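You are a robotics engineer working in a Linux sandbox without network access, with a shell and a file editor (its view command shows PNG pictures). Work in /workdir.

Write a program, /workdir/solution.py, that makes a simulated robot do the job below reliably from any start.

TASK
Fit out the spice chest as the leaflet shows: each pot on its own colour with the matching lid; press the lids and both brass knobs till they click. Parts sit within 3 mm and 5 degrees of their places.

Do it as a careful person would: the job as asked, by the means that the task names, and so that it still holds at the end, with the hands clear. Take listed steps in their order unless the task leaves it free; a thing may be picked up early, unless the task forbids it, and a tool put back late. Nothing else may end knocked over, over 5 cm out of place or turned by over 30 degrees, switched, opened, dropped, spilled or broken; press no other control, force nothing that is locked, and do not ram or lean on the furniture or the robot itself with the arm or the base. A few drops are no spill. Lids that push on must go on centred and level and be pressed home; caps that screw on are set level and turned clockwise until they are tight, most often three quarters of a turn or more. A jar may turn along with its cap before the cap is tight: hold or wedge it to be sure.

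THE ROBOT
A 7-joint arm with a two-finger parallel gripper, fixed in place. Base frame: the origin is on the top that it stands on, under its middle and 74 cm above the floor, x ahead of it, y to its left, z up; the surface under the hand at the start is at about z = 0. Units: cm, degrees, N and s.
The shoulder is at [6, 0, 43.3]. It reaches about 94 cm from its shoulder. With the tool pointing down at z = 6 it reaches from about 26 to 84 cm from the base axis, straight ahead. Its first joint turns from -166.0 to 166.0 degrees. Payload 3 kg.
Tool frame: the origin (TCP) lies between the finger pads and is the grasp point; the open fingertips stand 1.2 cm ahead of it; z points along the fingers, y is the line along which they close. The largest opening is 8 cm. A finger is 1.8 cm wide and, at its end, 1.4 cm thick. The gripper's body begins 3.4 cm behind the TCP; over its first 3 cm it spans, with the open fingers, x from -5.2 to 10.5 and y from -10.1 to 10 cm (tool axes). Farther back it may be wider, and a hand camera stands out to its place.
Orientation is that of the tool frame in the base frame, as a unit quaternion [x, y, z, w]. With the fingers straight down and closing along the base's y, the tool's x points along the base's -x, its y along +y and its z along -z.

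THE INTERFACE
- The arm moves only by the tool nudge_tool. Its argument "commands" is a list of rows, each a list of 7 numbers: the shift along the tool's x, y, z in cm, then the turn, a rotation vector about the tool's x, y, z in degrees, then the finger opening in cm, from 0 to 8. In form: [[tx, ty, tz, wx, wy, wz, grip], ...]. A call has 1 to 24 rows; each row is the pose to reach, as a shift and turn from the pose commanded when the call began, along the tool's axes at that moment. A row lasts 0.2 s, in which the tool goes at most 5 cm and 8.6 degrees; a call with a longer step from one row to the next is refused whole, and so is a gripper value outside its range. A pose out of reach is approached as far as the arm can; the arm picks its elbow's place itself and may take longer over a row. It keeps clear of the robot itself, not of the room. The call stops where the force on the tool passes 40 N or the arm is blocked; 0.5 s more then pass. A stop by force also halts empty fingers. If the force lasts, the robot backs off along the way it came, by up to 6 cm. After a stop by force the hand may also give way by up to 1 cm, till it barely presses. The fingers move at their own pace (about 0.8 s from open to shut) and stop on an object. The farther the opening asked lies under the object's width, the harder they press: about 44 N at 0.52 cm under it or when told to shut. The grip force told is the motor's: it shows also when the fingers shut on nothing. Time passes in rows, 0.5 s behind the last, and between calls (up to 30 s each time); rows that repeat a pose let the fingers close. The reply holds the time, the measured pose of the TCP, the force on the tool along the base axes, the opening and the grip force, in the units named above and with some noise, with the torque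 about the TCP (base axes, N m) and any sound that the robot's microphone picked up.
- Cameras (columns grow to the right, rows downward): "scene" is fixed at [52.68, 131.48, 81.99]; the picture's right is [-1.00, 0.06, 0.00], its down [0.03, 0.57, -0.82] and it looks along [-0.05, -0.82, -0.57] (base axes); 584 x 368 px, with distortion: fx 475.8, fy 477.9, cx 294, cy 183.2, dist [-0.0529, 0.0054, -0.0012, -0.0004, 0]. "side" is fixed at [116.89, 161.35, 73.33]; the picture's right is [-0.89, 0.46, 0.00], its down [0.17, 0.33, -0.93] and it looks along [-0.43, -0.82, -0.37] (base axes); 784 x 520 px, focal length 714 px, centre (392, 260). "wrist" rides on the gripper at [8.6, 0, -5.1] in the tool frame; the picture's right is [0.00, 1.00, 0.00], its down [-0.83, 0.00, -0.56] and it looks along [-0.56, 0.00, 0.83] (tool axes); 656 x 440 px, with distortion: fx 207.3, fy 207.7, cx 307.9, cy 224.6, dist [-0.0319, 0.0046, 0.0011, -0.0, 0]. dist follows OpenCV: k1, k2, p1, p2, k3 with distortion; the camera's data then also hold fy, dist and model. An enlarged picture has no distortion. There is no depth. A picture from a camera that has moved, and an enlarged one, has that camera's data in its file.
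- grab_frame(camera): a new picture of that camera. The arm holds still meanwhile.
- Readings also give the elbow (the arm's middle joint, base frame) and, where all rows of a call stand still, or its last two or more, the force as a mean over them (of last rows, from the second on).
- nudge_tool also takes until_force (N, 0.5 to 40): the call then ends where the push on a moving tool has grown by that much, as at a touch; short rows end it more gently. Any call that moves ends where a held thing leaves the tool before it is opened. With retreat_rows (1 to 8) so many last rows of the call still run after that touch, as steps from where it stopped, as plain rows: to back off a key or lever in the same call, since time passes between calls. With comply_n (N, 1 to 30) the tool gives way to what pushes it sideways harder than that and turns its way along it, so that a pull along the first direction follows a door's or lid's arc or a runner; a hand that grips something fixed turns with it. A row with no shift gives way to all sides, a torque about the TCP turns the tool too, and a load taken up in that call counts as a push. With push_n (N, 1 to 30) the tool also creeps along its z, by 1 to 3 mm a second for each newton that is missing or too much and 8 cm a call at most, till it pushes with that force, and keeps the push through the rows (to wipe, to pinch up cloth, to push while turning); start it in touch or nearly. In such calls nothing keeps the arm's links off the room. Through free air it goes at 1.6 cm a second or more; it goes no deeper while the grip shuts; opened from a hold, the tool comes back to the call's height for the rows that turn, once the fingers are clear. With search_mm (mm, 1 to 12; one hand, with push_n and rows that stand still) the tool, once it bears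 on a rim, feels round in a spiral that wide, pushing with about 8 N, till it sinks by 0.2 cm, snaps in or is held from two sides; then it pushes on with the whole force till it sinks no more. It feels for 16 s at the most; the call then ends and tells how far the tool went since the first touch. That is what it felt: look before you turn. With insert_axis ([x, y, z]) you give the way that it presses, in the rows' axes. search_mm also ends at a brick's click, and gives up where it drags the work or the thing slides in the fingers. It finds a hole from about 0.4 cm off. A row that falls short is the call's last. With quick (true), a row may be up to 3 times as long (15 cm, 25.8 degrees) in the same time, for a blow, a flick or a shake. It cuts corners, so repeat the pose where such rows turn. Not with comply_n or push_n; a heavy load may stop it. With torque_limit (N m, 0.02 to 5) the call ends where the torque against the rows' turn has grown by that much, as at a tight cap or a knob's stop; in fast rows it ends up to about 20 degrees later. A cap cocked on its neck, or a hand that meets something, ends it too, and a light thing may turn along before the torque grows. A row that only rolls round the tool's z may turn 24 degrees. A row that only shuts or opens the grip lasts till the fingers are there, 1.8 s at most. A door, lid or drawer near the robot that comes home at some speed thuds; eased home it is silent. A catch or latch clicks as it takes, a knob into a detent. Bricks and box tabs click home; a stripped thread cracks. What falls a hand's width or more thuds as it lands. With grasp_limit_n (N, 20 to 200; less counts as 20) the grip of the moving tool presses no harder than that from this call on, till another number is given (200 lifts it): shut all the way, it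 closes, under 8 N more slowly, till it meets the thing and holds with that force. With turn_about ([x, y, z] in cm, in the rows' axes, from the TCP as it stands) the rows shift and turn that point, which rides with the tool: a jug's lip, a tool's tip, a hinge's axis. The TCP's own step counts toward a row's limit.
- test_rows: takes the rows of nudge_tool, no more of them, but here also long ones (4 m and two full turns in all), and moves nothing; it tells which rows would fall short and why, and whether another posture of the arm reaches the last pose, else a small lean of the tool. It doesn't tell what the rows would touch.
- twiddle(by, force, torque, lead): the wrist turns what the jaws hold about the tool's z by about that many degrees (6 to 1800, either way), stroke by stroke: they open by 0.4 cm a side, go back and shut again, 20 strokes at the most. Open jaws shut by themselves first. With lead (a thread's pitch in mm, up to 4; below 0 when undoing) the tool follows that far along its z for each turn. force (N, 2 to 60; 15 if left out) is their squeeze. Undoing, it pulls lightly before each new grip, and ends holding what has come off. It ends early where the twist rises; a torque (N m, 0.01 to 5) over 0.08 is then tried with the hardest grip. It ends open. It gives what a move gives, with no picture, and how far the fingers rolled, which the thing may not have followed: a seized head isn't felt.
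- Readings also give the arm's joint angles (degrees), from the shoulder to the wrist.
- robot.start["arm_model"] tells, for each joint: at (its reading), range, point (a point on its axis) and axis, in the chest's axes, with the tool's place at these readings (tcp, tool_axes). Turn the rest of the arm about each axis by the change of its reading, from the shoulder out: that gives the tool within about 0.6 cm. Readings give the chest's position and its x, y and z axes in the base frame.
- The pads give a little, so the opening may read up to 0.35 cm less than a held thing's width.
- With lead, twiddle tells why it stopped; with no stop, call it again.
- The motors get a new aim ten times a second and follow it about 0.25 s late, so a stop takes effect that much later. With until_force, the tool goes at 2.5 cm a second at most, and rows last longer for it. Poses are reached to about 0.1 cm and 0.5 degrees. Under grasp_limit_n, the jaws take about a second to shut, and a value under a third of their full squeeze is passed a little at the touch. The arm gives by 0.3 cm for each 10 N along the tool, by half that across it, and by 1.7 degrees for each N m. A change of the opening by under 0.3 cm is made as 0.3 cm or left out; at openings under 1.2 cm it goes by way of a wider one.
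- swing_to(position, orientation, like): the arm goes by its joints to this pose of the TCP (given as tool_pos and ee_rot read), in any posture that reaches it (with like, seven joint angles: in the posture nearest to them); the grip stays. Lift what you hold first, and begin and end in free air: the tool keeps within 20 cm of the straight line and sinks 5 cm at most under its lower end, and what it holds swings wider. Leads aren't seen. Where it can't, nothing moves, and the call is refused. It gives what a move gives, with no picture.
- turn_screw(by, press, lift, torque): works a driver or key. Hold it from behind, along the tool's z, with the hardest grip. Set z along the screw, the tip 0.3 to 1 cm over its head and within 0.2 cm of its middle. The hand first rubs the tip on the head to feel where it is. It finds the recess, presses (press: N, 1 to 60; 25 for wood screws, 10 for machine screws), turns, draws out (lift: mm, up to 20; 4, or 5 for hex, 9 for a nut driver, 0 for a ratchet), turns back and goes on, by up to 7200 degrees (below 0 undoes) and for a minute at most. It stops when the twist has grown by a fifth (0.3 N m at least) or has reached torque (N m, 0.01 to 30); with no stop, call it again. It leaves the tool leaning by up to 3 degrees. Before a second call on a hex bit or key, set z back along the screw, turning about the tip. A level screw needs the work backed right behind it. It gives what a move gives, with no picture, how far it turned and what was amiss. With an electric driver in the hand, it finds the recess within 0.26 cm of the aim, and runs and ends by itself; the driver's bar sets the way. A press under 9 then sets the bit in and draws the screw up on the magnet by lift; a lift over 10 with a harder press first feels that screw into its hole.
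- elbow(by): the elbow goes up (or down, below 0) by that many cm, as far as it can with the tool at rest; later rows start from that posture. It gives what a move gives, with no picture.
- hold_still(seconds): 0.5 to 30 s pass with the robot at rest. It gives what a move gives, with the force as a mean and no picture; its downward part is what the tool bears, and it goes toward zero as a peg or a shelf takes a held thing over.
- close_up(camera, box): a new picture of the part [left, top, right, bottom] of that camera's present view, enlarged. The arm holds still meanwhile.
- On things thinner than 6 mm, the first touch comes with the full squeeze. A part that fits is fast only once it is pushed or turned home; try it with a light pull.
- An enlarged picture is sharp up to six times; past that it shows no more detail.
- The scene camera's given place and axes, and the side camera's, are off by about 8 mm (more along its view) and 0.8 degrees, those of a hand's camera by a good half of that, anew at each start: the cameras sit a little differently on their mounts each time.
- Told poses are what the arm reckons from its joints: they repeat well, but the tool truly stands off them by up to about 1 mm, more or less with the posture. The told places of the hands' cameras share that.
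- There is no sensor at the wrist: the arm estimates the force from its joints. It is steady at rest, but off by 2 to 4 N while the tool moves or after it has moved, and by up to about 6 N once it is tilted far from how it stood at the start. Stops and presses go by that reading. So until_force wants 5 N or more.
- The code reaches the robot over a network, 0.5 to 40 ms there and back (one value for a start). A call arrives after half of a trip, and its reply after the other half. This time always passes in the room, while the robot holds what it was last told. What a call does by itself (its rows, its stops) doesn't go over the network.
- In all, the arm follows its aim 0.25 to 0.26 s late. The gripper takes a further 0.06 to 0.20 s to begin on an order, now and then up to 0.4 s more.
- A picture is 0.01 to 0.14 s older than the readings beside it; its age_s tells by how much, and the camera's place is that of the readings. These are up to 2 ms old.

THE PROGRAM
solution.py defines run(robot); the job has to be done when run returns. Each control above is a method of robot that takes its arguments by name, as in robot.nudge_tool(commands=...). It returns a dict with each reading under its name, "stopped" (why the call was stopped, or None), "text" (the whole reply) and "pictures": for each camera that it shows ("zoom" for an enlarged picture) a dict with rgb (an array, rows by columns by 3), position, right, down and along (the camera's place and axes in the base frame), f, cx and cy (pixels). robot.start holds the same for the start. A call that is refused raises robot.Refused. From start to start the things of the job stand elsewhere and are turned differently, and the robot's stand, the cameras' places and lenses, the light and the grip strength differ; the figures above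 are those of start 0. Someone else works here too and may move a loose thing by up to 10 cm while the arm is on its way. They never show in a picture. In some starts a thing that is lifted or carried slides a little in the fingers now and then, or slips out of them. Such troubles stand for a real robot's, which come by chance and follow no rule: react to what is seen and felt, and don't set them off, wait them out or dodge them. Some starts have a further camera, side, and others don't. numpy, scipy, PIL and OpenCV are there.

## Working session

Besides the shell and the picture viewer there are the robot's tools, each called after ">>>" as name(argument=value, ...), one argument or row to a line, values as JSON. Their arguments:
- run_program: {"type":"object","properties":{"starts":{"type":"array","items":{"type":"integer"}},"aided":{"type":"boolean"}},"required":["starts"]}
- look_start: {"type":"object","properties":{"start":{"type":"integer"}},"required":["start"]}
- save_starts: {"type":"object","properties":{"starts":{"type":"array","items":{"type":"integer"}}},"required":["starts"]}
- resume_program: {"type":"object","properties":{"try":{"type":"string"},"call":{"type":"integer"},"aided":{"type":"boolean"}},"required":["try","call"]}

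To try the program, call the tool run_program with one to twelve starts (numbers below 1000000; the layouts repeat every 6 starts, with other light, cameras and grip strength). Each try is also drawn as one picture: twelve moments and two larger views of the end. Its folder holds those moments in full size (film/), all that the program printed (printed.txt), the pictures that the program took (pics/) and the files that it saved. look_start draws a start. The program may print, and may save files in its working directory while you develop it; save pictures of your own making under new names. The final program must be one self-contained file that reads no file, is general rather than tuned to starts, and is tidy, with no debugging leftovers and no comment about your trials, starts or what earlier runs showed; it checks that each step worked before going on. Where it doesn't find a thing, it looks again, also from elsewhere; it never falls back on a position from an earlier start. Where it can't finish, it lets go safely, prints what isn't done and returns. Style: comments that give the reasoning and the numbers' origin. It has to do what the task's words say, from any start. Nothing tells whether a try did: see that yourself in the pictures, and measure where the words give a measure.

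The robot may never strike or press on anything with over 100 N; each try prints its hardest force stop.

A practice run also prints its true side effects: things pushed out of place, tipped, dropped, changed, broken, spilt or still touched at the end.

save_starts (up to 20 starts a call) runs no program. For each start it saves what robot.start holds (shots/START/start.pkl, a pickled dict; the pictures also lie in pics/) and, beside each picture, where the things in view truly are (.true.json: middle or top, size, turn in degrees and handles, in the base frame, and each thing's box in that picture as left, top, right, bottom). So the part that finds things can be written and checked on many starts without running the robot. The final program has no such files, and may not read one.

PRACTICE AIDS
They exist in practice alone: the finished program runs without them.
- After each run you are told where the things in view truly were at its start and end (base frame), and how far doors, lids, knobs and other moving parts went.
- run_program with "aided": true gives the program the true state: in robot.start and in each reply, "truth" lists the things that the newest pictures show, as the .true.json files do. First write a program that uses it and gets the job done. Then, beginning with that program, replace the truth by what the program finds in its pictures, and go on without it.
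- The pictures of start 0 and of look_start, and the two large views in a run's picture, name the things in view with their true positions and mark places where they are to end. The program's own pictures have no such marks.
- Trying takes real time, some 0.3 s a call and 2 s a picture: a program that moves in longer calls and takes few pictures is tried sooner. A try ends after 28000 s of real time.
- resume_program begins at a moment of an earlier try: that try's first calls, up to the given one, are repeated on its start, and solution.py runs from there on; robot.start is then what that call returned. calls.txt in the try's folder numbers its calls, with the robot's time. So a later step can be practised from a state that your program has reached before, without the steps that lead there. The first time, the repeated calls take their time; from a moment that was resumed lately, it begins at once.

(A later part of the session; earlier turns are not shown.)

```bash
cd /workdir; cat src/e_job.py
```

```text
# ---------------------------------------------------------------------------------- handling

class Handling(NamedTuple):
    """How a kind of part is taken and put in."""
    opening: float      # of the fingers round it
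    tips: float         # the fingertips' height over the part's foot
    ledges: tuple       # the heights over its seat at which it can catch on something
    tight: float        # the height over its seat below which it has to be pushed
    slack: float        # how exactly it has to be lined up
    leans: tuple        # the hand's leans that may be used


LEANS = (0, -3, -10, 10, -20, 20, -28, 28, 35, 42, 48, 54, 57)
HANDLING = {
    LONG: Handling(2.0, 1.8, (2.2,), 0.45, 0.04, (0,)),
    SHORT: Handling(2.0, 1.8, (3.2, 2.2, 1.6), 0.45, 0.04, (0,)),
    POT: Handling(6.0, 3.6, (3.2,), 0.45, 0.07, LEANS),
    LID: Handling(3.0, 1.05, (0.6,), 0.45, 0.05, LEANS),
    COVER: Handling(3.8, 5.7, (4.3, 1.8), 0.45, 0.08, (0, 10, -10)),
    KNOB: Handling(3.2, 0.75, (PIN_HEIGHT,), 0.9, 0.05, LEANS),
}


class Pinch(NamedTuple):
    """A place at which a part can be taken when it has fallen, or the usual grasp can't be had."""
    z: float            # of the pads' middle on the part
    width: float
    x: float = 0.0
    roll: float = 0.0   # of the pads' line about the part's x
    risk: float = 0.0   # a cost for a hold in which it may turn or slip
    above: float = 0.0  # by how much the hand stays higher than that


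def divider_pinches(shape):
    """A divider is taken by its faces or its edges, but not where a fingertip would catch in a notch."""
    places = [x for x in spaced(-9, 9, 1.5) if abs(x) < shape.radius]
    whole = [x for x in places if all(abs(x - notch) > 0.6 for notch in NOTCHES[shape][0])]
    return ([Pinch(z, 0.5, x) for x in places for z in (0.1, 0.9, 2.3, 3.1)]
            + [Pinch(1.6, 3.2, x, 90 + askew, abs(askew) / 4) for x in whole for askew in spaced(-26, 26, 13)])


# A pot at the very end of the arm's reach is taken short of its middle, and a knob in one of the
# rack's grooves by what stands out of it.
PINCHES = {POT: [Pinch(z, 4.8) for z in (0.5, 1.8, 3.2, 4.5)] + [Pinch(2.5, 5.0, roll=90, risk=6)]
           + [Pinch(4.5, 4.8, x * side, risk=60 * x) for x in (1.0, 1.5, 2.0) for side in SIDES],
           KNOB: [Pinch(1.2, 1.8), Pinch(0.87, 1.75, roll=90)]
           + [Pinch(0.87, 1.8, 0, roll, 15 * above, above) for above in (1.1, 1.3, 1.5) for roll in (0, 90)],
           LID: [Pinch(0.75, 4.9), Pinch(1.9, 1.6)], COVER: [Pinch(6.6, 2.2)],
           LONG: divider_pinches(LONG), SHORT: divider_pinches(SHORT)}
# How a part may be let go on its way back to upright: pitch, roll and a cost for what is then left to do.
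# From the small angles it tips upright by itself. A divider that lies flat has to be stood on end first.
RESTS = {POT: [(0, 0, 0), (15, 0, 3), (25, 0, 8), (90, 0, 40), (115, 0, 45), (180, 0, 90)],
         LID: [(0, 0, 0), (20, 0, 1), (40, 0, 2), (55, 0, 4), (66, 0, 10), (146, 0, 80), (180, 0, 120)],
         LONG: [(0, 0, 0), (90, 0, 40), (-90, 0, 40), (0, 90, 80), (0, -90, 80)], COVER: [(0, 0, 0)]}
RESTS[SHORT], RESTS[KNOB] = RESTS[LONG], RESTS[POT]

NUDGES = [(0, 0), (2, 0), (-2, 0), (0, 2), (0, -2), (3, 3), (-3, -3), (3, -3), (-3, 3), (6, 0), (-6, 0)]
AWKWARD = 8.0           # a saving in cost that is worth setting a thing down and taking it anew
TOUCH = 9.0             # the force reading is off by up to 6 N
STAND_OFF = 7.0         # from this far back the hand camera has the grasp point in mid picture
BACK = frame((0, 0, -STAND_OFF))


class Plan(NamedTuple):
    """A way of carrying a thing."""
    cost: float = np.inf
    grasp: np.ndarray = None        # the tool's pose on the thing
    hold: np.ndarray = None         # the thing's pose in the tool once the fingers have closed
    opening: float = 0.0
    watched: bool = True            # whether the camera can tell how it sits in the fingers
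    seat: np.ndarray = None


def cheapest(plans):
    return min(plans, key=lambda plan: plan.cost, default=Plan())


def turns(shape, step=15):
    """The turns after which a shape looks the same."""
    return [upright(0, 0, 0, turn) for turn in range(0, 360, shape.period or step)]


def off_table(tool, opening):
    """The tool's pose, raised as far as needed to keep the fingertips just off the table."""
    tips = apply(tool, [(0.9 * x, (opening / 2 + 1.4) * y, 1.2) for x in SIDES for y in SIDES])
    return raised(tool, max(0, 0.16 - tips[:, 2].min()))


def is_handy(tool):
    """Whether the hand leans by 72 degrees at most, and by 45 at most where it rolls or dips the camera's side."""
    return tool[2, 2] < -0.3 and tool[2, 0] > -0.71 and abs(tool[2, 1]) < 0.71


def fits_between(thing, tool, opening, width):
    """Whether the open hand is clear of a thing, and both pads bear on it once they have closed to its width."""
    pads = ([(x, s * (width / 2 - 0.3), z) for x in (-0.7, 0, 0.7) for z in spaced(-0.4, 1.1, 0.3)] for s in SIDES)
    return (all(thing.distance(apply(tool, pad)).min() < 0 for pad in pads)
            and thing.distance(apply(tool, hand_shape(round(opening, 1)).skin)).min() > 0.25)


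class Planner:
    """Chooses how to take a thing and how to turn it, so that the hand has room at both ends of the way."""

    def __init__(self, scene):
        self.scene, self.arm = scene, scene.arm
        self.failed = []                      # tool poses at which the hand couldn't get round a thing

    def crowding(self, thing, tool, opening):
        """How hemmed in the hand is by other things; infinite where it is too near one. The table is known best."""
        skin = hand_shape(round(opening, 1)).skin
        points, margins = apply(tool, skin), np.where(skin[:, 2] > -3.3, 0.15, 0.45)      # the fingers', the body's
        gaps = np.array([2 * points[:, 2]] + [other.distance(points) for other in self.scene.known(thing, *thing.riders)
                                              if apart(other.pose, tool) < other.shape.radius + 16])
        return ((margins / gaps).max(axis=1) ** 2).sum() if gaps.min() > 0.15 else np.inf

    def effort(self, thing, tool, opening):
        """The cost of working on a thing with the hand there, and of drawing back from it."""
        crowding = self.crowding(thing, tool, opening)
        if np.isinf(crowding) or np.isinf(self.crowding(thing, tool @ BACK, opening)):
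            return np.inf
        failures = sum(norm((tool @ BACK - other @ BACK)[:, 3]) < 0.3 for other in self.failed)
        eye = (tool @ self.scene.camera.mount)[:3, 3]
        blind = any(other.shape.hides(other.pose, [tool[:3, 3]], eye, 0) for other in self.scene.known(thing)
                    if apart(other.pose, tool) < other.shape.radius + 9)
        return 4 * crowding + 10 * (blind + failures) + max(self.arm.strain(tool), self.arm.strain(tool @ BACK))

    def aimed(self, thing, plan, seats):
        """The plan, ending at the best of these seats."""
        costs = [self.effort(thing, off_table(seat @ inverse(plan.hold), plan.opening), plan.opening) for seat in seats]
        return cheapest(plan._replace(cost=plan.cost + cost, seat=seat) for cost, seat in zip(costs, seats))

    def grasps(self, thing, lean, cost):
        """The ways of taking an upright thing with that lean."""
        how = HANDLING[thing.shape]
        sin, cos = np.sin(np.radians(lean)), np.cos(np.radians(lean))
        # The pads' middle (0.3 past the TCP) lies on the part's axis, their lowest corner at `tips`.
        tool, rolls = hand_pose((0.3 * sin, 0, how.tips + 1.2 * cos + 0.9 * abs(sin)), 0, lean), (0,)
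        # Leaning far over, the hand stays back by as much as keeps the box on its back 3.5 mm off the table.
        tool = tool @ frame(min(0, apply(tool, (-5.25, 0, -4.4))[2] - 0.35) / cos * UP)
        if thing.shape in DIVIDERS:
            # With its end just past the camera, a divider shows exactly where that end is. Next
            # to the leaflet the hand rolls away, and the divider leans over in its rack.
            tool[0, 3] = self.scene.camera.mount[0, 3] + 0.5 - thing.shape.radius
            rolls = (0, -4, 4, -7, 7, -10, 10)
        for turn in turns(thing.shape):
            for roll in rolls:
                grasp = frame(turn=(roll, 0, 0)) @ turn @ tool
                effort = self.effort(thing, thing.pose @ grasp, how.opening)
                yield Plan(cost + abs(roll) / 4 + effort, grasp, inverse(turn @ tool), how.opening)

    def can_grasp(self, thing):
        plans = (plan for lean in HANDLING[thing.shape].leans for plan in self.grasps(thing, lean, 0))
        return tilt_of(thing.pose) < 4 and any(np.isfinite(plan.cost) for plan in plans)

    def carry(self, thing, seat):
        """The best plan that brings an upright thing to a seat."""
        plan, seats = Plan(), [seat @ turn for turn in turns(thing.shape)]
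        for lean in HANDLING[thing.shape].leans:
            cost = max(lean / 12, -lean / 5)               # leaning back, the camera sees things too flatly
            taking = cheapest(self.grasps(thing, lean, cost) if cost + 0.5 < plan.cost else ())
            if taking.cost < plan.cost:
                plan = cheapest([plan, self.aimed(thing, taking, seats)])
        return plan

    def stop_over(self, thing, seat):
        """A free spot on which to take a thing anew, if no grasp suits both its place and its seat."""
        direct = self.carry(thing, seat).cost
        for spot in self.scene.free_spots(thing) if direct > AWKWARD else ():
            legs = self.carry(thing, spot), self.carry(Thing(thing.shape, spot), seat)
            if max(leg.cost for leg in legs) + AWKWARD < direct and self.scene.has_room(thing, spot, 2):
                return spot
        return None

    def put_aside(self, thing):
        """The best plan that brings an upright thing to a free spot elsewhere."""
        return cheapest(self.carry(thing, spot) for spot in self.scene.free_spots(thing)
                        if apart(spot, thing.pose) > 8 and self.scene.has_room(thing, spot, 2))

    def pinches(self, thing):
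        """The ways of taking a thing that lies any way up."""
        shape = thing.shape
        for (z, width, x, roll, risk, above), spin in product(PINCHES[shape], range(0, 180, shape.period or 15)):
            pads = raised(thing.pose @ upright(0, 0, 0, spin) @ frame((x, 0, z), (roll, 0, 0)), above)
            opening = width + 1.3
            for side, angle in product((0, 180), range(0, 360, 6)) if not (spin and roll) else ():
                tool = off_table(pads @ upright(0, 0, 0, side) @ frame(turn=(0, angle, 0)) @ frame(-0.3 * UP), opening)
                if is_handy(tool) and fits_between(thing, tool, opening, width):
                    # Held off its middle, a thing may turn in the fingers; a rolled hand is awkward.
                    cost = risk + np.hypot(x / 2, z - shape.height / 2) + 10 * abs(tool[2, 1])
                    yield Plan(cost, inverse(thing.pose) @ tool, inverse(tool) @ thing.pose, opening, False)

    def parkings(self, thing, rest):
        """Seats on the bare table for a thing that is tipped as at this pose."""
        scene, shape = self.scene, thing.shape
        rest = frame((*-shape.middle(rest)[:2], -shape.lowest(rest))) @ rest
        seats = [spot @ upright(0, 0, 0, yaw) @ rest for spot in scene.free_spots(thing) for yaw in range(0, 360, 30)]
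        seats = [seat for seat in seats if scene.has_room(thing, seat, 2)]
        if tilt_of(rest) <= 80:
            return seats
        # Should it roll or topple, that is along its y axis, and there has to be table.
        seats = [seat for seat in seats if scene.inland(apply(seat, [(0, -10, 0), (0, 10, 0)])).min() > -3] or seats
        # What is left lying will be taken anew from the side of its top, so the hand needs room there.
        tools = [hand_pose(shape.middle(seat) + 1.5 * UP, heading(seat[:, 2]), 52) for seat in seats]
        return [seat for seat, tool in zip(seats, tools) if self.effort(thing, tool, 6) < AWKWARD] or seats

    def turn_up(self, thing):
        """The best plan that turns a fallen thing upright, or as far that way as the hand can lean."""
        @lru_cache(maxsize=None)
        def effort(index):
            return self.effort(thing, thing.pose @ takings[index].grasp, takings[index].opening)

        takings, plan = sorted(self.pinches(thing), key=lambda taking: taking.cost), Plan()
        for pitch, roll, left in RESTS[thing.shape]:
            rest = thing.shape.lying(pitch, roll)
            seats = self.parkings(thing, rest) if left < plan.cost else ()
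            for index, taking in enumerate(takings):
                cost = left + taking.cost
                if cost + 1 < plan.cost and is_handy(rest @ taking.grasp) and cost + effort(index) + 1 < plan.cost:
                    plan = cheapest([plan, self.aimed(thing, taking._replace(cost=cost + effort(index)), seats)])
        return plan


class Hand:
    """Takes things, carries them and puts them down, watching what it holds."""

    def __init__(self, scene, planner):
        self.scene, self.planner, self.arm = scene, planner, scene.arm
        self.load = self.plan = None
        self.hold = self.firm = None          # the load's pose in the tool: as last seen, and since it last slid

    def holds(self):
        return self.load is not None and self.arm.opening > 0.25      # half the thinnest part

    def feel_hold(self):
        if self.load and not self.holds():
            raise Trouble("it slipped out of the fingers")

    def travel(self, goal):
        carried, clear = [], CLEAR
        if self.load:
            self.load.shift_to(self.arm.pose @ self.hold)
            carried = [self.load, *self.load.riders]
            clear += 0 if self.plan.watched else 3         # it may hang otherwise than planned
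        if not self.scene.travel(goal, carried, clear):
            self.feel_hold()
            self.planner.failed.append(goal @ inverse(BACK))
            raise Trouble("the way isn't clear")

    def close_in(self, thing, goal):
        """Goes from the stand-off to the grasp. Comes back if it is stopped, or the thing isn't between the fingers."""
        arm, thought = self.arm, thing.pose
        if not arm.can_reach(goal):
            self.planner.failed += 5 * [goal]      # unlike a stop, this is no matter of chance
            return False
        arm.move(goal @ frame((0, 0, -3.5)), goal, pace=0.5, until_force=12)
        if is_near(arm.pose, goal) and self.scene.locate(thing, NEARLY_STANDING) and is_near(thought, thing.pose):
            return True
        arm.move(goal @ BACK)
        self.planner.failed.append(goal)
        return False

    def reach_for(self, thing, make_plan):
        """Brings the open fingers round a thing, and returns the plan by which it did."""
        scene, tilt = self.scene, tilt_of(thing.pose)
        for _ in range(4):
            plan = make_plan()
            if np.isinf(plan.cost):
                raise Cramped("there is no room for the hand")
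            log('PLAN', thing.name, P(thing.pose), '%.1f' % plan.cost, P(plan.seat), P(plan.seat @ inverse(plan.hold)), P(thing.pose @ plan.grasp))
            self.arm.set_grip(plan.opening)
            self.travel(thing.pose @ plan.grasp @ BACK)
            # Someone may have moved it, or its neighbours, since it was last seen.
            thought = thing.pose
            scene.review(scene.camera.look())
            if not scene.missing() and not scene.locate(thing):
                scene.lose(thing)
            if scene.missing() or abs(tilt_of(thing.pose) - tilt) > 8:
                raise Trouble("things aren't as they were last seen")
            if is_near(thought, thing.pose) and self.close_in(thing, off_table(thing.pose @ plan.grasp, plan.opening)):
                return plan
        raise Trouble("the fingers can't get round it")

    def take(self, thing, make_plan):
        arm = self.arm
        self.plan = self.reach_for(thing, make_plan)
        self.load, self.hold, self.firm = thing, self.plan.hold, self.plan.hold
        self.scene.lift(thing)
        arm.set_grip(0)
        if not self.holds():
            self.planner.failed.append(arm.aim)
        self.see_hold()
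        if thing.shape in DIVIDERS:            # still standing, it shows what later looks are compared with
            self.firm = self.hold
        # Low things may stand under the stand's plate, so they leave the way the hand came.
        arm.move(arm.aim @ BACK if thing.middle[2] < 1.4 else raised(arm.aim, STAND_OFF), pace=1.5)
        self.check_hold()

    def see_hold(self):
        """Looks how the load sits in the fingers, and tells whether it has slid."""
        thing, tool, camera = self.load, self.arm.pose, self.scene.camera
        self.feel_hold()
        thing.shift_to(tool @ self.firm)
        if not self.plan.watched:
            return False
        if thing.shape in DIVIDERS:
            pose, slid = fit_held_divider(camera.look, thing.shape, thing.pose, camera.eye)
        else:
            pose, slid = fit_held(camera.look(thing.skin), thing.shape, thing.pose, self.scene.before(thing))
            self.firm = inverse(tool) @ pose if slid else self.firm
        thing.shift_to(pose)
        self.hold = inverse(tool) @ pose
        log('HOLD', offset(np.eye(4), self.hold @ inverse(self.plan.hold)), P(pose))
        return slid

    def check_hold(self):
        """Makes sure that the load can still be put in. How a divider has slid can't be told exactly."""
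        thing, plan = self.load, self.plan
        if self.see_hold() and (thing.shape in DIVIDERS
                                or np.isinf(self.planner.effort(thing, plan.seat @ inverse(self.hold), plan.opening))):
            raise Trouble("it has slid in the fingers")

    def bring_over(self, anchor):
        """Carries the load to above its seat, and looks where the base is, and the pot or pin if one takes it."""
        scene = self.scene
        over = raised(self.plan.seat, HANDLING[self.load.shape].ledges[0]) @ inverse(self.hold)
        self.travel(over @ BACK)
        self.check_hold()
        if not scene.locate(scene.base, NEARLY_LEVEL):
            raise Trouble("the base isn't where it was")
        if anchor in scene.pins:
            scene.locate_pin(anchor)
        elif anchor:
            scene.confirm(anchor)
        self.arm.move(raised(over, self.arm.aim[2, 3] - over[2, 3]))

    def line_up(self, seat, height):
        """Brings the load, as it is seen in the fingers, upright to that height over its seat."""
        thing = self.load
        seat = nearest(thing.shape, seat, thing.pose)
        foot = thing.shape.skin[thing.shape.skin[:, 2] < 0.1]
        for _ in range(4):
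            self.arm.settle(raised(seat, height) @ inverse(self.hold))
            self.check_hold()
            miss = norm((apply(seat, foot) - apply(thing.pose, foot))[:, :2], axis=1).max()
            log('MISS %.3f' % miss, offset(thing.pose, seat))
            if miss < HANDLING[thing.shape].slack and tilt_of(thing.pose) < 1.5:
                break

    def height_over(self, seat):
        """How far the load's highest-standing part still is from its seat."""
        return (self.load.skin[:, 2] - self.load.shape.skin[:, 2]).max() - seat[2, 3]

    def feel_down(self, depth, last_stretch=0.7):
        """Goes down by that much, or till it touches."""
        arm, goal = self.arm, raised(self.arm.aim, -depth)
        # A stop takes 0.3 s and a touch grows by 10 N a millimetre, so the last stretch goes slowly.
        if depth < last_stretch + 0.2 or arm.move(raised(goal, last_stretch), pace=0.2, until_force=TOUCH):
            arm.move(goal, pace=0.07, until_force=TOUCH)

    def lower(self, seat, height):
        """Lowers the load to that height over the seat, and returns the height at which it stops."""
        self.feel_down(self.load.pose[2, 3] - seat[2, 3] - height)
        self.see_hold()
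        log('LEDGE', '%.1f %.2f' % (height, self.height_over(seat) - height))
        return self.height_over(seat)

    def sink(self, seat):
        """Lowers the load past each ledge. Where it catches, it is lifted and offered again a little aside."""
        how = HANDLING[self.load.shape]
        ahead, self.arm.clicked = how.ledges, False
        for x, y in NUDGES:
            self.line_up(seat @ upright(x * how.slack, y * how.slack), ahead[0] + 0.3)
            passed = all(self.lower(seat, ledge - 0.4) < ledge - 0.15 for ledge in ahead)
            if self.arm.clicked or passed and self.lower(seat, -0.2) < how.tight:
                return
            ahead = [ledge for ledge in how.ledges if ledge < self.height_over(seat) + 0.3] or how.ledges[-1:]
            self.arm.move(raised(self.arm.aim, ahead[0] + 0.7 - self.height_over(seat)), pace=0.5)
        raise Trouble("it won't go in")

    def push(self, *forces, pace=0.07):
        """Pushes down, harder each time, till there is a click. A push fit takes up to 25 N."""
        for force in forces:
            if not self.arm.clicked:
                # The arm gives by 0.3 cm for each 10 N, and eases off by itself after a stop.
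                self.arm.move(raised(self.arm.aim, -0.5 - 0.03 * force), pace=pace, until_force=force)

    def press_home(self, thing):
        """Pushes on a thing's top with the closed fingertips, since a weak grip slides down a tight part."""
        tools = [thing.pose @ turn @ hand_pose(thing.shape.height * UP, 0, lean) @ frame(-1.2 * UP)
                 for lean in LEANS if abs(lean) <= 20 for turn in turns(thing.shape)]
        efforts = [self.planner.effort(thing, tool, 0) + (180 - tilt_of(tool)) / 2 for tool in tools]
        if np.isfinite(min(efforts)):
            tool = tools[np.argmin(efforts)]
            self.arm.set_grip(0)
            self.travel(tool @ BACK)
            self.arm.settle(raised(tool, 1.5))
            self.feel_down(1.5, last_stretch=1.5)
            self.push(16, 28, 36, pace=0.035)  # fingertips give less than a grip does
            self.arm.move(tool @ BACK)

    def let_go(self):
        arm = self.arm
        if self.holds():
            if arm.force[2] > TOUCH:           # else the hand would spring down as the fingers open
                arm.move(raised(arm.aim, arm.force[2] / 150), pace=0.05)
            arm.set_grip(self.plan.opening)
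        self.load = None
        arm.move(arm.aim @ BACK)

    def set_down(self):
        """Sets the load on the table at the plan's seat, by touch, so it doesn't matter how it hangs."""
        arm, thing, plan = self.arm, self.load, self.plan
        self.travel(raised(off_table(plan.seat @ inverse(plan.hold), plan.opening), STAND_OFF))
        height = STAND_OFF
        # The long divider stands on end only within 1.4 degrees of plumb, so that is trued up by eye.
        for height in (3, 1.5) if thing.shape in DIVIDERS and abs(plan.seat[2, 0]) > 0.9 else ():
            thing.shift_to(arm.pose @ self.hold)
            found = fit_tumbled(self.scene.camera.look(thing.skin), thing.shape, thing.pose, ())
            log('PLUMB', Q(thing.shape, found.pose), '%.2f' % found.score, offset(plan.seat, found.pose))
            if found.score > PLAIN and norm(offset(thing.pose, found.pose)[3:]) < 20:
                self.hold = inverse(arm.pose) @ found.pose
            arm.settle(raised(plan.seat, height) @ inverse(self.hold))
        self.feel_down(height + 0.4, last_stretch=2.5)
        self.feel_hold()
        self.let_go()
        thing.shift_to(plan.seat)
        thing.fallen, thing.lead = True, 0.06
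        if not self.scene.locate(thing):
            self.scene.lose(thing)

    def free(self):
        """After a trouble: rises, and sets down what it still holds."""
        arm, thing = self.arm, self.load
        if thing:
            thing.shift_to(arm.pose @ self.hold)
            arm.move(raised(arm.aim, STAND_OFF * (arm.pose[2, 3] < 20)), pace=1.0)
            if self.holds():
                seats = self.planner.parkings(thing, self.plan.seat)
                plan = self.planner.aimed(thing, self.plan._replace(cost=0), seats)
                if np.isinf(plan.cost):
                    raise Trouble("there is nowhere to set it down")
                self.plan = plan
                self.set_down()
            else:
                self.load, thing.fallen = None, True
                self.scene.lose(thing)
```

```bash
cd /workdir; cat src/d_scene.py
```

```text
# ------------------------------------------------------------------------------------- scene

# The leaflet's order of the colours, with each one's red, green and blue against a mid grey.
COLOURS = {"brown": (0.85, 0.5, 0.35), "yellow": (1.6, 1.15, 0.2), "red": (1.4, 0.3, 0.25),
           "black": (0.35, 0.35, 0.35), "green": (0.4, 0.85, 0.35), "white": (1.7, 1.6, 1.5)}

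# The range of a part's hues, from the dividers' wood. A sheen takes up to 0.5 off that wood's warmth;
# teak is less green by 0.11 or more, and brass is both warmer and greener.
HUES = {LONG: [(-0.5, -0.055), (0.2, 0.055)], KNOB: [(0, -0.03), (4, 1.5)]}
HUES[SHORT] = HUES[LONG]

FACES = {POT: ring(1.5, 3.0), LID: ring(1.6, 0.9)}      # where a pot's or lid's colour is read

# Where the survey looks from: bearing from the work, distance from the shoulder's axis, lean.
# Far out it keeps to the work's own bearing, since walls may stand to either side.
OUTLOOKS = [(0, 48, 22), (8, 73, 12), (-35, 38, 30), (-70, 38, 30), (25, 38, 30), (-4, 74, 8),
            (0, 36, 40), (20, 70, 15), (-45, 45, 15), (65, 38, 30)]
OUTLOOK_HEIGHT = 31                           # over the leaflet's top, which is at 27
CLEAR = 2.0                                   # the gap that a swinging hand keeps


def tint(rgb, grey=1.0):
    """Brightness and two measures of hue against a grey; a sheen shortens these, but keeps their direction."""
    red, green, blue = np.log(np.divide(rgb, grey) + 0.1)
    hue = np.array([red - green, (red + green) / 2 - blue])
    return np.r_[np.max([red, green, blue]), hue / (norm(hue) + 0.25)]


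def name_colours(tints, colours):
    """The best way to give each tint another of the colours."""
    costs = [[norm(seen - tint(COLOURS[colour])) ** 2 for colour in colours] for seen in tints]
    return [colours[column] for column in linear_sum_assignment(costs)[1]]


def read_tint(view, pose, face, grey, lightness=1.0):
    """The tint of a face against the grey round it, which takes out the light's strength and cast."""
    face, grey = (np.median(view.colours(apply(pose, edges[:, :3])), axis=0) for edges in (face, grey))
    return tint(face, (grey + 1) / lightness)


def sight_base(view, middle, span):
    """The pose that the base seems to have to a camera that may sit 2 cm off along its view."""
    found = best(fit(view, BASE, guess, FREE, 0.8)
                 for foot in (-1.8, -0.9, 0, 0.9, 1.8) for guess in guesses(view, BASE, middle, span, foot, 2))
    if found.score:
        found = fit(view, BASE, found.pose, FREE, 0.3)
    return found.pose if found.score > PLAIN and found.shown > 0.6 else None


class Scene:
    """Where the things are, and the ways of finding that out."""

    def __init__(self, arm):
        self.arm, self.camera = arm, Camera(arm)
        self.stand, self.leaflet = Thing(STAND, np.eye(4)), Thing(LEAFLET, name="leaflet")
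        self.base, self.cover, self.rack = Thing(BASE, name="base"), Thing(COVER, name="cover"), Thing(RACK)
        self.dividers = [Thing(LONG, name="long divider"), Thing(SHORT, name="first short divider"),
                         Thing(SHORT, name="second short divider")]
        self.pots = {colour: Thing(POT, name=f"{colour} pot") for colour in COLOURS}
        self.lids = {colour: Thing(LID, name=f"{colour} lid") for colour in COLOURS}
        self.knobs = [Thing(KNOB, name="first knob"), Thing(KNOB, name="second knob")]
        self.pins = [Thing(PIN, name="pin"), Thing(PIN, name="pin")]
        # Large things come first, so that their details aren't taken for small ones.
        self.parts = [self.cover, *self.dividers, *self.lids.values(), *self.pots.values(), *self.knobs]
        self.things = [self.stand, self.base, *self.pins, self.leaflet, *self.parts]
        self.fitted = self.base.riders = [*self.pins]
        self.bearing, self.spots = 0.0, {}
        self.wall = self.table = None
        self.woods = []                       # the dividers' hues
        self.tints = {}                       # of the pots and lids that are found but not yet told apart

    def known(self, *but):
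        return [thing for thing in self.things if thing.pose is not None and thing not in but]

    def missing(self):
        return [thing for thing in self.things if thing.pose is None]

    def before(self, thing):
        """The things that may hide some of this one from the camera."""
        points, eye = thing.skin[::3], self.camera.eye
        return [other for other in self.known(thing) if other.shape.hides(other.pose, points, eye, 1.2).any()]

    def lose(self, thing):
        thing.lost_at, thing.pose = thing.middle, None
        self.tints.pop(thing, None)
        if thing in self.fitted:
            self.fitted.remove(thing)

    def lift(self, thing):
        """Notes that a thing leaves its place."""
        thing.fallen = False
        if thing in self.fitted:
            self.fitted.remove(thing)

    def inland(self, points):
        """How far points lie within the outline of all that stood on the table, where there surely is table."""
        return np.array([cv2.pointPolygonTest(self.table, point[:2].tolist(), True) for point in points])

    def free_spots(self, thing):
        """A few roomy spots of bare table, the best first."""
        points = self.base.middle * (1, 1, 0) + around(50, 2)
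        points = points[self.inland(points) > 0]
        room = np.min([self.inland(points) + 12] + [other.distance(points) for other in self.known(thing)], axis=0)
        # A leaning hand takes up some 16 cm, and the arm is most at ease 45 cm from its shoulder.
        merit = np.minimum(room, 16) - ((norm(points - self.arm.shoulder, axis=1) - 45) / 8) ** 2
        spots = []
        for index in np.argsort(-merit):
            if merit[index] > merit.max() - 7 and all(apart(spot, frame(points[index])) > 7 for spot in spots):
                spots.append(frame(points[index]))
        return spots[:5]

    # Moving and looking about

    def travel(self, goal, carried=(), clear=CLEAR):
        """Swings the hand to a pose by the lowest way that keeps clear of everything. Tells whether it got there."""
        arm, things = self.arm, self.known(*carried)
        skin = np.vstack([arm.hand.shape.skin[::3], *(apply(inverse(arm.pose), thing.skin[::2]) for thing in carried)])
        last, tops = arm.posture(goal), [thing.skin[:, 2].max() for thing in things]
        if last is None:
            raise Trouble("it is out of reach")

        def gaps(joints):
            points = apply(arm.forward(joints)[0], skin)
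            lowest = points[:, 2].min()
            return np.array([lowest] + [thing.distance(points).min() if top + 1.5 * clear > lowest else 1.5 * clear
                                        for thing, top in zip(things, tops)])

        def over(pose, like, level, off_wall):
            """A posture above a pose; near the stand it lies farther out, where the arm is folded less tightly."""
            pose = raised(frame(-off_wall * self.wall.pose[:3, 1]) @ pose if self.wall else pose, level - pose[2, 3])
            outward = toward(heading(pose[:3, 3] - arm.shoulder))
            postures = (arm.posture(frame(out * outward) @ pose, like) for out in range(0, 20, 3))
            return next((joints for joints in postures if joints is not None and joints[3] < 158), None)

        arm.raise_elbow()
        # Where the way begins or ends close to something, it only must not come much closer.
        margins = np.minimum(clear, 0.7 * np.minimum(gaps(arm.joints), gaps(last)) - 0.1)
        for off_wall, level in product((0, 6, 12), (0, *range(10, 40, 3))):
            ends = [(pose, like) for pose, like in ((arm.pose, arm.joints), (goal, last)) if pose[2, 3] < level]
            way = [arm.joints, *(over(*end, level, off_wall) for end in ends), last]
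            if all(joints is not None for joints in way) and all(
                    (gaps(joints) > margins).all() for leg in zip(way, way[1:]) for joints in np.linspace(*leg, 25)):
                log('   way', level, off_wall)
                return all(arm.swing(arm.forward(joints)[0], joints) for joints in way[1:-1]) and arm.swing(goal, last)
        log('NOWAY', P(arm.pose), arm.joints, P(goal))
        return False

    def overlook(self, bearing, distance, lean):
        """Rises straight up, swings to an outlook and takes a picture there."""
        arm, bearing = self.arm, np.clip(bearing, -110, 110)       # the stand's post is at 138
        if arm.pose[2, 3] < OUTLOOK_HEIGHT - 1:
            arm.move(raised(arm.aim, OUTLOOK_HEIGHT - arm.aim[2, 3]))
        pose = hand_pose(arm.shoulder + distance * toward(bearing) + OUTLOOK_HEIGHT * UP, bearing, lean)
        for _ in range(10):
            if self.wall and self.wall.distance(apply(pose, arm.hand.shape.skin)).min() < 0:
                pose = frame(-3 * toward(bearing)) @ pose
        self.travel(pose)
        return self.camera.look()

    def outlook_at(self, point, turn=0):
        """The outlook nearest to a point, or that many degrees round the shoulder from it."""
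        away = (point - self.arm.shoulder)[:2]
        distance = np.clip(norm(away), 38, 73)
        return heading(away) + turn, distance, np.interp(distance, (38, 73), (30, 12))

    def outlooks(self):
        return [(self.bearing + turn, distance, lean) for turn, distance, lean in OUTLOOKS]

    def find_base(self):
        """A first sighting of the base; the search starts where the room's camera is aimed."""
        room = self.arm.robot.start["pictures"]["scene"]
        aim = room["position"] - room["along"] * room["position"][2] / room["along"][2]
        self.bearing = heading(aim - self.arm.shoulder)
        for outlook in self.outlooks():
            view = self.overlook(*outlook)
            pose = sight_base(view, view.eye, 28)
            if pose is not None:
                return view, pose
        raise Trouble("the base isn't to be seen")

    def calibrate(self):
        """Looks at the base from several sides. That shows how the camera sits, and the spots' colours."""
        def add(view):
            pose = sight_base(view, self.base.middle, 3)
            if pose is not None:
                sightings.append((view, nearest(BASE, pose, self.base.pose)))
                self.base.pose = self.camera.calibrate(sightings)

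        sightings = [self.find_base()]
        self.base.pose = self.camera.calibrate(sightings)
        middle = self.base.pose[:3, 3]
        self.bearing = heading(middle - self.arm.shoulder)
        for turn in (-18, 18):
            add(self.overlook(*self.outlook_at(middle, turn)))
        for turn, lean, height in ((0, 0, 16), (-80, 20, 19), (0, 34, 17), (80, 20, 19), (160, 10, 18)):
            self.arm.swing(hand_pose(middle + height * UP, self.bearing + turn, lean))
            add(self.camera.look(self.base.skin))
        if len(sightings) < 7:
            raise Trouble("the base isn't where it was")
        tints = [np.median([read_tint(view, pose, ring(1.3, FLOOR, *spot), ring(2.3, FLOOR, *spot), 1.2)
                            for view, pose in sightings], axis=0) for spot in SPOTS]
        self.spots = dict(zip(name_colours(tints, list(COLOURS)), SPOTS))
        for pin, side in zip(self.pins, SIDES):
            pin.pose = self.base.pose @ upright(side * PIN_X, 0, WALL_TOP + TAB)

    # Finding things

    def has_room(self, thing, pose, gap, *but):
        """Whether a thing at that pose would keep this far from all others."""
        points = apply(pose, [*thing.shape.skin, *(solid.pose[:3, 3] for solid in thing.shape.solids)])
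        return all(other.distance(points).min() > gap for other in self.known(thing, *thing.riders, *but)
                   if apart(pose, other.pose) < thing.shape.radius + other.shape.radius + 6)

    def enter(self, thing, pose, view):
        thing.pose, thing.lead = pose, 0.02
        if thing.shape in FACES:
            self.tints[thing] = read_tint(view, pose, FACES[thing.shape], ring(4.5, 0))
        if thing.shape in DIVIDERS and not thing.fallen:
            face = apply(pose, line((-6, 0, 2.4), (6, 0, 2.4))[:, :3])
            self.woods.append(np.median(hues(view.colours(face)), axis=0))
        if thing is self.leaflet:
            self.wall = Thing(WALL, pose)
            self.things.append(self.wall)

    def search(self, view, shape):
        """Finds missing things of one shape that stand in a picture; each is proved in an enlarged one."""
        foot, holders = (RACK_FLOOR, [self.rack]) if shape in DIVIDERS else (0, [])
        reach, least_shown = (1.5, 0.4) if shape is LEAFLET else (0.5, 0.7)
        fits = [fit(view, shape, guess, STANDING, reach, self.known())
                for guess in guesses(view, shape, view.eye, 34, foot, 20, self.known())]
        for pose, score, shown in sorted(fits, key=lambda found: -found.score):
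            thing = next((thing for thing in self.missing() if thing.shape is shape), None)
            if thing and score > 0.3 and shown > least_shown and self.has_room(thing, pose, -0.15, *holders):
                points = apply(pose, shape.skin)
                wary = thing.fallen or shape in DIVIDERS and thing.lost_at is not None
                close = self.look_for(shape, points) if wary else self.camera.look(points)
                found = fit(close, shape, pose, others=self.known())
                # A lost divider that fits only so-so may be leaning, and is left to the search for fallen things.
                if found.score > PLAIN and (is_there(shape, found) or not wary):
                    self.enter(thing, found.pose, close)

    def see_fallen(self, view, thing):
        """Fits a thing that may lie any way up. Parts look much alike when turned over, so earlier looks count too."""
        shape, others = thing.shape, self.before(thing)
        floor = RACK_FLOOR * (self.rack.distance([thing.middle * (1, 1, 0)])[0] < 0.5)
        same = fit_tumbled(view, shape, thing.pose, others)
        if shape is KNOB and (across := fit_crosswise(view, same, floor, others)):
            same, thing.lead = fit_tumbled(view, shape, across.pose, others), 0.02
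        turned = fit_tumbled(view, shape, shape.turned_over(same.pose), others)
        same = best([same, fit_tumbled(view, shape, shape.turned_over(turned.pose), others)])
        lead = notch_lead(view, shape, same.pose, others) if shape in DIVIDERS else same.score - turned.score
        lead += 0.7 * thing.lead + 0.01
        thing.lead, free = abs(lead), same if lead > 0 else turned
        free = free._replace(pose=shape.spun_level(free.pose))
        resting = fit_resting(view, shape, free.pose, floor, others)
        log('   same v%d %.2f turned %.2f lead %.2f' % (view.n, same.score, turned.score, lead), 'free', Q(shape, free.pose), 'rest', Q(shape, resting.pose), '%.2f' % resting.score)
        lowest = shape.lowest(free.pose)
        borne = lowest > -1 and (lowest < 0.4 and shape is not KNOB or not self.has_room(thing, free.pose, 1.2))
        alike = resting.score + FREEDOM > free.score or is_near(free.pose, resting.pose)
        return resting if not borne or alike and self.has_room(thing, resting.pose, -0.4) else free

    def look_for(self, shape, points):
        """An enlarged picture in which the known things lend a lost one no edges."""
        view = self.camera.look(points)
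        if shape in HUES:
            view.keep_to(*(np.median(self.woods, axis=0) + HUES[shape]))
        # Without all that is near the rack's ribs, too little would be left of a small part that lies on them.
        things = self.known() if shape is POT else self.known(self.rack)
        view.ignore([thing for thing in things if thing in self.dividers or shape not in DIVIDERS])
        return view

    def prove_fallen(self, shape, pose):
        """Fits a fallen shape anew in a picture of its own."""
        thing = Thing(shape, pose)
        found = discounted(self.see_fallen(self.look_for(shape, thing.skin), thing))
        log('FALLEN', Q(shape, found.pose), 's%.2f v%.2f' % found[1:])
        return found if self.has_room(thing, found.pose, -1.5) else best([])

    def search_fallen(self, shape, middle):
        """The best fit of a shape that lies any way up within 9 cm of a point, on the table or on other things."""
        spots = np.array([middle + shift + floor * UP for shift in around(6, 5.7) for floor in (0, 2.5, 5, 7.5)])
        gaps = [spots[:, 2]] + [thing.distance(spots) for thing in self.known(self.stand, self.leaflet)]
        view = self.look_for(shape, middle + ring(6 + 0.7 * shape.radius, 3)[:, :3])
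        found = best(discounted(fit(view, shape, pose, TUMBLED, 0.6, self.before(Thing(shape, pose))))
                     for pose in fallen_guesses(view, shape, spots[np.min(gaps, axis=0) < 2.4], 3.3))
        return self.prove_fallen(shape, found.pose) if found.score > 0.35 else found

    def recover(self, thing):
        """Looks for a thing round where it was lost, then everywhere. A find has to hold from a second outlook."""
        thing.fallen, middle = True, thing.lost_at * (1, 1, 0)
        for outlook in [self.outlook_at(middle, turn) for turn in (0, -20, 20)] + self.outlooks():
            view, found = self.overlook(*outlook), best([])
            self.review(view)
            for place in middle + around(30 if thing.shape.period else 120, 15):       # only round things roll far
                if found.score < SURE and norm((place - view.eye)[:2]) < 28 and view.shows(place[None])[0]:
                    found = best([found, self.search_fallen(thing.shape, place)])
            if found.score > FAINT:
                self.overlook(*max((self.outlook_at(found.pose[:3, 3], turn) for turn in (-8, 8)),
                                   key=lambda other: abs(other[0] - outlook[0])))
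                found = self.prove_fallen(thing.shape, found.pose)
            if found.score > PLAIN:
                self.enter(thing, found.pose, self.camera.look(apply(found.pose, thing.shape.skin)))
                return

    def tell_apart(self, kind):
        """Pots and lids are entered as they come; comparing them all tells best which is which."""
        colours = [colour for colour, thing in kind.items() if thing.pose is None or thing in self.tints]
        found = [(self.tints.pop(thing), thing.pose, thing.fallen) for thing in kind.values() if thing in self.tints]
        for colour in colours:
            kind[colour].pose = None
        for colour, (_, pose, fallen) in zip(name_colours([row[0] for row in found], colours) if found else (), found):
            kind[colour].pose, kind[colour].fallen = pose, fallen

    def survey(self):
        """Looks for all that is missing, from one outlook after another."""
        if self.missing() and self.rack in self.things:
            self.follow_rack()
        for thing in self.missing():
            if thing.fallen:
                self.recover(thing)
        for outlook in 2 * self.outlooks():
            if self.missing():
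                view = self.overlook(*outlook)
                self.review(view)
                for shape in dict.fromkeys(thing.shape for thing in self.missing()):
                    self.search(view, shape)
        for thing in self.missing():
            if thing.lost_at is not None and not thing.fallen:     # it may have been knocked over
                self.recover(thing)
        self.tell_apart(self.pots)
        self.tell_apart(self.lids)
        if self.missing():
            raise Missing(f"the {self.missing()[0].name} isn't to be seen")
        if self.table is None:
            middle = np.mean([divider.middle for divider in self.dividers], axis=0)
            self.rack.pose = upright(*middle[:2], 0, yaw_of(self.dividers[0].pose))
            self.things.append(self.rack)
            points = np.vstack([(0, 0, 0)] + [thing.skin for thing in self.known(self.stand, self.wall)])
            self.table = cv2.convexHull(points[:, :2].astype(np.float32))

    # Keeping track

    def note(self, thing, pose):
        """Notes where a thing is seen. Once the cover hides the base, the whole chest goes by the cover."""
        if thing is self.cover and thing in self.fitted:
            thing, pose = self.base, pose @ inverse(thing.pose) @ self.base.pose
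        thing.shift_to(pose)

    def locate(self, thing, give=None):
        """Corrects a thing's pose from a new picture. False if that ought to show it there, but doesn't."""
        view = self.camera.look(thing.skin)
        if thing.fallen and not give:
            found = self.see_fallen(view, thing)
        else:
            reach = 0.8 * min(1, thing.shape.radius)       # else a thin thing's one side may pass for its other
            found = best_fit(view, thing.shape, thing.pose, give or STANDING, reach, self.before(thing))
        if is_there(thing.shape, found):
            self.note(thing, found.pose)
        return is_there(thing.shape, found) or found.shown <= HIDDEN

    def locate_pin(self, pin):
        """Brass on brass may not show; then the pin's hole in the cover tells where it is."""
        if not self.locate(pin):
            if not self.locate(self.cover):
                raise Trouble("the chest isn't where it was")
            hole = min((self.cover.pose @ upright(side * PIN_X, 0, TAB) for side in SIDES),
                       key=lambda pose: apart(pose, pin.pose))
            if apart(hole, pin.pose) > 0.14:       # the hole's play
                pin.pose = hole
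            self.locate(pin)

    def review(self, view):
        """Strikes out the loose parts that a picture ought to show but doesn't."""
        for thing in self.known(*self.fitted):
            if thing in self.parts and apart(thing.pose, view.camera) < 30:
                found = fit(view, thing.shape, thing.pose, others=self.before(thing))
                if found.shown > 0.8 and not is_there(thing.shape, found) and not self.locate(thing):
                    self.lose(thing)

    def follow_rack(self):
        """Looks where the rack is. It is loose, so a divider that tips on its way out can drag it along."""
        rack = self.rack
        self.overlook(*self.outlook_at(rack.middle))
        view = self.camera.look(apply(rack.pose, ring(10, 0)[:, :3]))
        found = best(fit(view, RACK, guess, others=self.before(rack))
                     for guess in [rack.pose, *guesses(view, RACK, rack.middle, 11, 0, 8)])
        log('RACK v%d' % view.n, P(found.pose), '%.2f' % found.score, offset(rack.pose, nearest(RACK, found.pose, rack.pose)))
        if found.score > FAINT:
            rack.pose = found.pose

    def confirm(self, thing):
        """Makes sure that a thing stands level in the chest, and notes exactly where."""
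        if not self.locate(thing):
            thing.fallen = True
            self.lose(thing)
            raise Trouble(f"the {thing.name} doesn't sit in its place")

    def inspect(self):
        """Looks from above where the chest stands now, and whether its pots and lids still sit in it."""
        top = self.cover if self.cover in self.fitted else self.base
        view = self.overlook(*self.outlook_at(top.middle))
        found = best(fit(view, top.shape, guess, reach=0.8)
                     for guess in [top.pose, *guesses(view, top.shape, top.middle, 14, top.pose[2, 3], 3)])
        self.note(top, nearest(top.shape, found.pose, top.pose))
        if not self.locate(top):
            raise Trouble("the chest isn't where it was")
        closed = [pot for lid in self.lids.values() for pot in lid.riders]
        in_view = [thing for thing in self.fitted if thing.shape in FACES and thing not in closed and top is self.base]
        for thing in in_view:
            self.confirm(thing)
```

```bash
cd /workdir; cat src/c_arm.py
```

```text
# --------------------------------------------------------------------------------------- arm

class Trouble(Exception):
    """A step didn't work out, but may be tried again."""


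class Cramped(Trouble):
    """The hand can't get at a part."""


class Missing(Exception):
    """A part wasn't found from any outlook."""


class Arm:
    """The robot's controls, in terms of poses."""

    def __init__(self, robot):
        self.robot = robot
        model, chest = robot.start["arm_model"], np.array(robot.start["chest position"])
        self.zero, self.limits = np.array(model["at"]), np.array(model["range"])
        self.points = np.array(model["point"]) + chest
        self.axes = model["axis"] / norm(model["axis"], axis=1, keepdims=True)
        self.tcp = frame(model["tcp"] + chest,
                         Rotation.from_matrix(np.transpose(model["tool_axes"])).as_rotvec(degrees=True))
        self.shoulder = self.points[0] * (1, 1, 0)
        self.clicked = False
        self.note(robot.start)
        self.grip = min(self.opening, 8.0)

    def note(self, reply, aim=None):
        """Keeps a reply's readings and the commanded pose, from which rows count. Tells whether the aim was reached."""
        self.pose = frame(reply["tool_pos"], Rotation.from_quat(reply["ee_rot"]).as_rotvec(degrees=True))
        self.joints, self.force = np.array(reply["joint angles"]), np.array(reply["force"])
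        self.opening = reply["opening"]
        self.listen(reply)
        if "left the tool" in reply["text"]:       # the fingers may still be closing
            self.opening = self.robot.hold_still(seconds=1.5)["opening"]
        arrived = aim is not None and not reply["stopped"] and "out of reach" not in reply["text"]
        self.aim = aim if arrived else self.pose
        return arrived

    def listen(self, reply):
        self.clicked |= any(sound in str(reply.get("heard")) for sound in ("snap", "click"))

    def forward(self, joints):
        """The tool's pose at these joint angles, with a point on each joint's axis and the axes."""
        link, points, axes = np.eye(4), [], []
        for point, axis, angle in zip(self.points, self.axes, joints - self.zero):
            points.append(apply(link, point))
            axes.append(link[:3, :3] @ axis)
            turn = frame(turn=axis * angle)
            turn[:3, 3] = point - turn[:3, :3] @ point
            link = link @ turn
        return link @ self.tcp, np.array(points), np.array(axes)

    def posture(self, pose, like=None):
        """Joint angles for a pose with the elbow up, or None where it is out of comfortable reach.

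        The wrist turns more than once round; it is kept in mid range, or wound up as in `like`.
        """
        bearing = heading(pose[:3, 3] - self.shoulder)
        low, high = self.limits[:, 0] + 3, self.limits[:, 1] - 3
        low[3] = 32                            # the elbow is straight at 27, and near that it can't steer
        wrist = self.limits[6].mean() if like is None else like[6]
        joints = np.array([bearing, 20, 0, 120, 0, 40, wrist + wrap(bearing - yaw_of(pose) - wrist)])
        ease = np.array([1, 1, 0.2, 1, 1, 1, 1])           # the third joint would tip the elbow sideways
        for _ in range(40):
            tool, points, axes = self.forward(joints)
            # A turn counts as the arc that it makes at the wrist's distance, 20 cm.
            miss = np.r_[pose[:3, 3] - tool[:3, 3], 20 * tool[:3, :3] @ np.radians(offset(tool, pose)[3:])]
            if norm(miss) < 0.02:
                return joints
            rates = np.r_[np.cross(axes, tool[:3, 3] - points).T, 20 * axes.T] * ease
            step = np.degrees(rates.T @ np.linalg.solve(rates @ rates.T + np.eye(6), miss)) * ease
            joints = np.clip(joints + step * min(1, 20 / np.abs(step).max()), low, high)
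        return None

    def strain(self, pose):
        """How awkward a pose is: a nearly shut elbow or a twisted forearm lets the arm drift into odd postures."""
        joints = self.posture(pose)
        # The robot keeps the camera's housing 13 cm from the middle of the arm's foot, as test_rows tells.
        spare = norm(apply(pose, (7.8, 0, -6.3)) - self.shoulder - 17 * UP) - 13
        if joints is None or spare <= 0:
            return np.inf
        folded, twisted = max(0, joints[3] - 154) / 5, joints[4] / 30
        return folded ** 2 + twisted ** 2 + (0.3 / spare) ** 2 + abs(joints[6] - self.limits[6].mean()) / 500

    def raise_elbow(self):
        """Near its stand the arm may fold the elbow out sideways, and a swing from there would dip."""
        _, _, axes = self.forward(self.joints)
        if abs(axes[3, 2]) > 0.25:                 # its axis is 15 degrees off level
            self.note(self.robot.elbow(by=40))     # more than the upper arm's length: as far as it goes

    def swing(self, pose, joints=None):
        """Goes to a pose by turning all joints evenly. Tells whether it got there."""
        joints = self.posture(pose) if joints is None else joints
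        if joints is None:
            raise Trouble("it is out of reach")
        halfway = (self.joints + joints) / 2
        middle = self.forward(halfway)[0]
        # An arc that strays far from the straight line is refused, so it is made in halves.
        if norm((middle - (self.pose + pose) / 2)[:3, 3]) < 10:
            place, turn = pose[:3, 3].tolist(), Rotation.from_matrix(pose[:3, :3]).as_quat().tolist()
            try:
                return self.note(self.robot.swing_to(position=place, orientation=turn, like=joints.tolist()), pose)
            except self.robot.Refused:
                if np.abs(joints - self.joints).max() < 20:
                    raise
        return self.swing(middle, halfway) and self.swing(pose, joints)

    def rows(self, poses):
        return [[*offset(self.aim, pose).tolist(), float(self.grip)] for pose in poses]

    def move(self, *corners, pace=3.0, **options):
        """Goes through the poses in straight lines, by `pace` cm a row at most. Tells whether it got there."""
        path = []
        for start, end in zip((self.aim, *corners), corners):
            step = offset(start, end)
            count = int(max(norm(step[:3]) / pace, norm(step[3:]) / 7)) + 1
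            path += [start @ frame(step[:3] * k / count, step[3:] * k / count) for k in range(1, count + 1)]
        for first in range(0, len(path), 24):
            poses = path[first:first + 24]
            if not self.note(self.robot.nudge_tool(commands=self.rows(poses), **options), poses[-1]):
                return False
        return True

    def settle(self, pose):
        """Comes to a pose in free air, slowly and from above, so that the arm doesn't overshoot."""
        if self.move(raised(pose, 0.5), pace=0.5, until_force=15):
            self.move(pose, pose, pace=0.1, until_force=15)
        self.aim = self.pose                   # so the next move makes good whatever is missing

    def can_reach(self, pose):
        return "would fall short" not in self.robot.test_rows(commands=self.rows([pose]))

    def set_grip(self, grip, **options):
        self.grip = grip
        return self.move(self.aim, **options)

    @property
    def hand(self):
        return Thing(hand_shape(round(self.opening, 1)), self.pose)


class Camera:
    """The hand camera. `error` leads from its told pose to its true one."""

    def __init__(self, arm):
        self.arm, self.error = arm, np.eye(4)
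        self.whole = arm.robot.start["pictures"]["wrist"]
        self.told_mount = inverse(arm.pose) @ self.told(self.whole)

    @staticmethod
    def told(picture):
        axes = np.transpose([picture["right"], picture["down"], picture["along"]])
        return frame(picture["position"], Rotation.from_matrix(axes).as_rotvec(degrees=True))

    @property
    def mount(self):
        return self.told_mount @ self.error

    @property
    def eye(self):
        return (self.arm.pose @ self.mount)[:3, 3]

    def look(self, points=None):
        """A new picture, enlarged to the points if any are given."""
        lens = Lens(self.whole, self.arm.pose @ self.mount)
        box = None
        if points is not None:
            pixels = lens.project(points)
            low, high = pixels.min(axis=0), pixels.max(axis=0)
            # Past six times an enlarged picture gains no detail.
            half = max(1.4 * ((high - low) / lens.size).max(), 1 / 6) * lens.size / 2
            if half[0] < 0.4 * lens.size[0]:
                middle = np.clip((low + high) / 2, half, lens.size - half)
                box = np.r_[middle - half, middle + half].astype(int).tolist()
        robot = self.arm.robot
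        reply = robot.close_up(camera="wrist", box=box) if box else robot.grab_frame(camera="wrist")
        self.arm.listen(reply)
        picture = reply["pictures"]["zoom" if box else "wrist"]
        return View(picture, self.told(picture) @ self.error, self.arm.hand)

    def calibrate(self, sightings):
        """Finds the error that makes all views agree on one level base, and returns the base's pose.

        Each sighting is a view and the pose that the base seemed to have in it.
        """
        points, start = BASE.edges[::12, :3], sightings[0][1]

        def base(values):
            return upright(*start[:2, 3], 0, yaw_of(start)) @ upright(*values[6:])

        def misses(values):
            rows = []
            for view, seeming in sightings:
                seen = apply(inverse(view.camera) @ seeming, points)
                due = apply(inverse(self.told(view.picture) @ frame(values[:3], values[3:6])) @ base(values), points)
                rows.append(seen / norm(seen, axis=1, keepdims=True) * norm(due, axis=1, keepdims=True) - due)
            return np.ravel(rows)

        def weighed(values):
            # A view is good to 0.4 mm, the camera's told pose to 5 mm and half a degree, the table's height to 1 mm.
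            return np.r_[misses(values) / 0.04 / len(points) ** 0.5,
                         values[:6] / (0.4, 0.4, 0.7, 0.45, 0.45, 0.45), values[8] / 0.1]

        values = least_squares(weighed, np.zeros(10)).x
        if misses(values).std() > 0.08:
            raise Trouble("the views of the base don't agree")
        self.error = frame(values[:3], values[3:6])
        return base(values)
```

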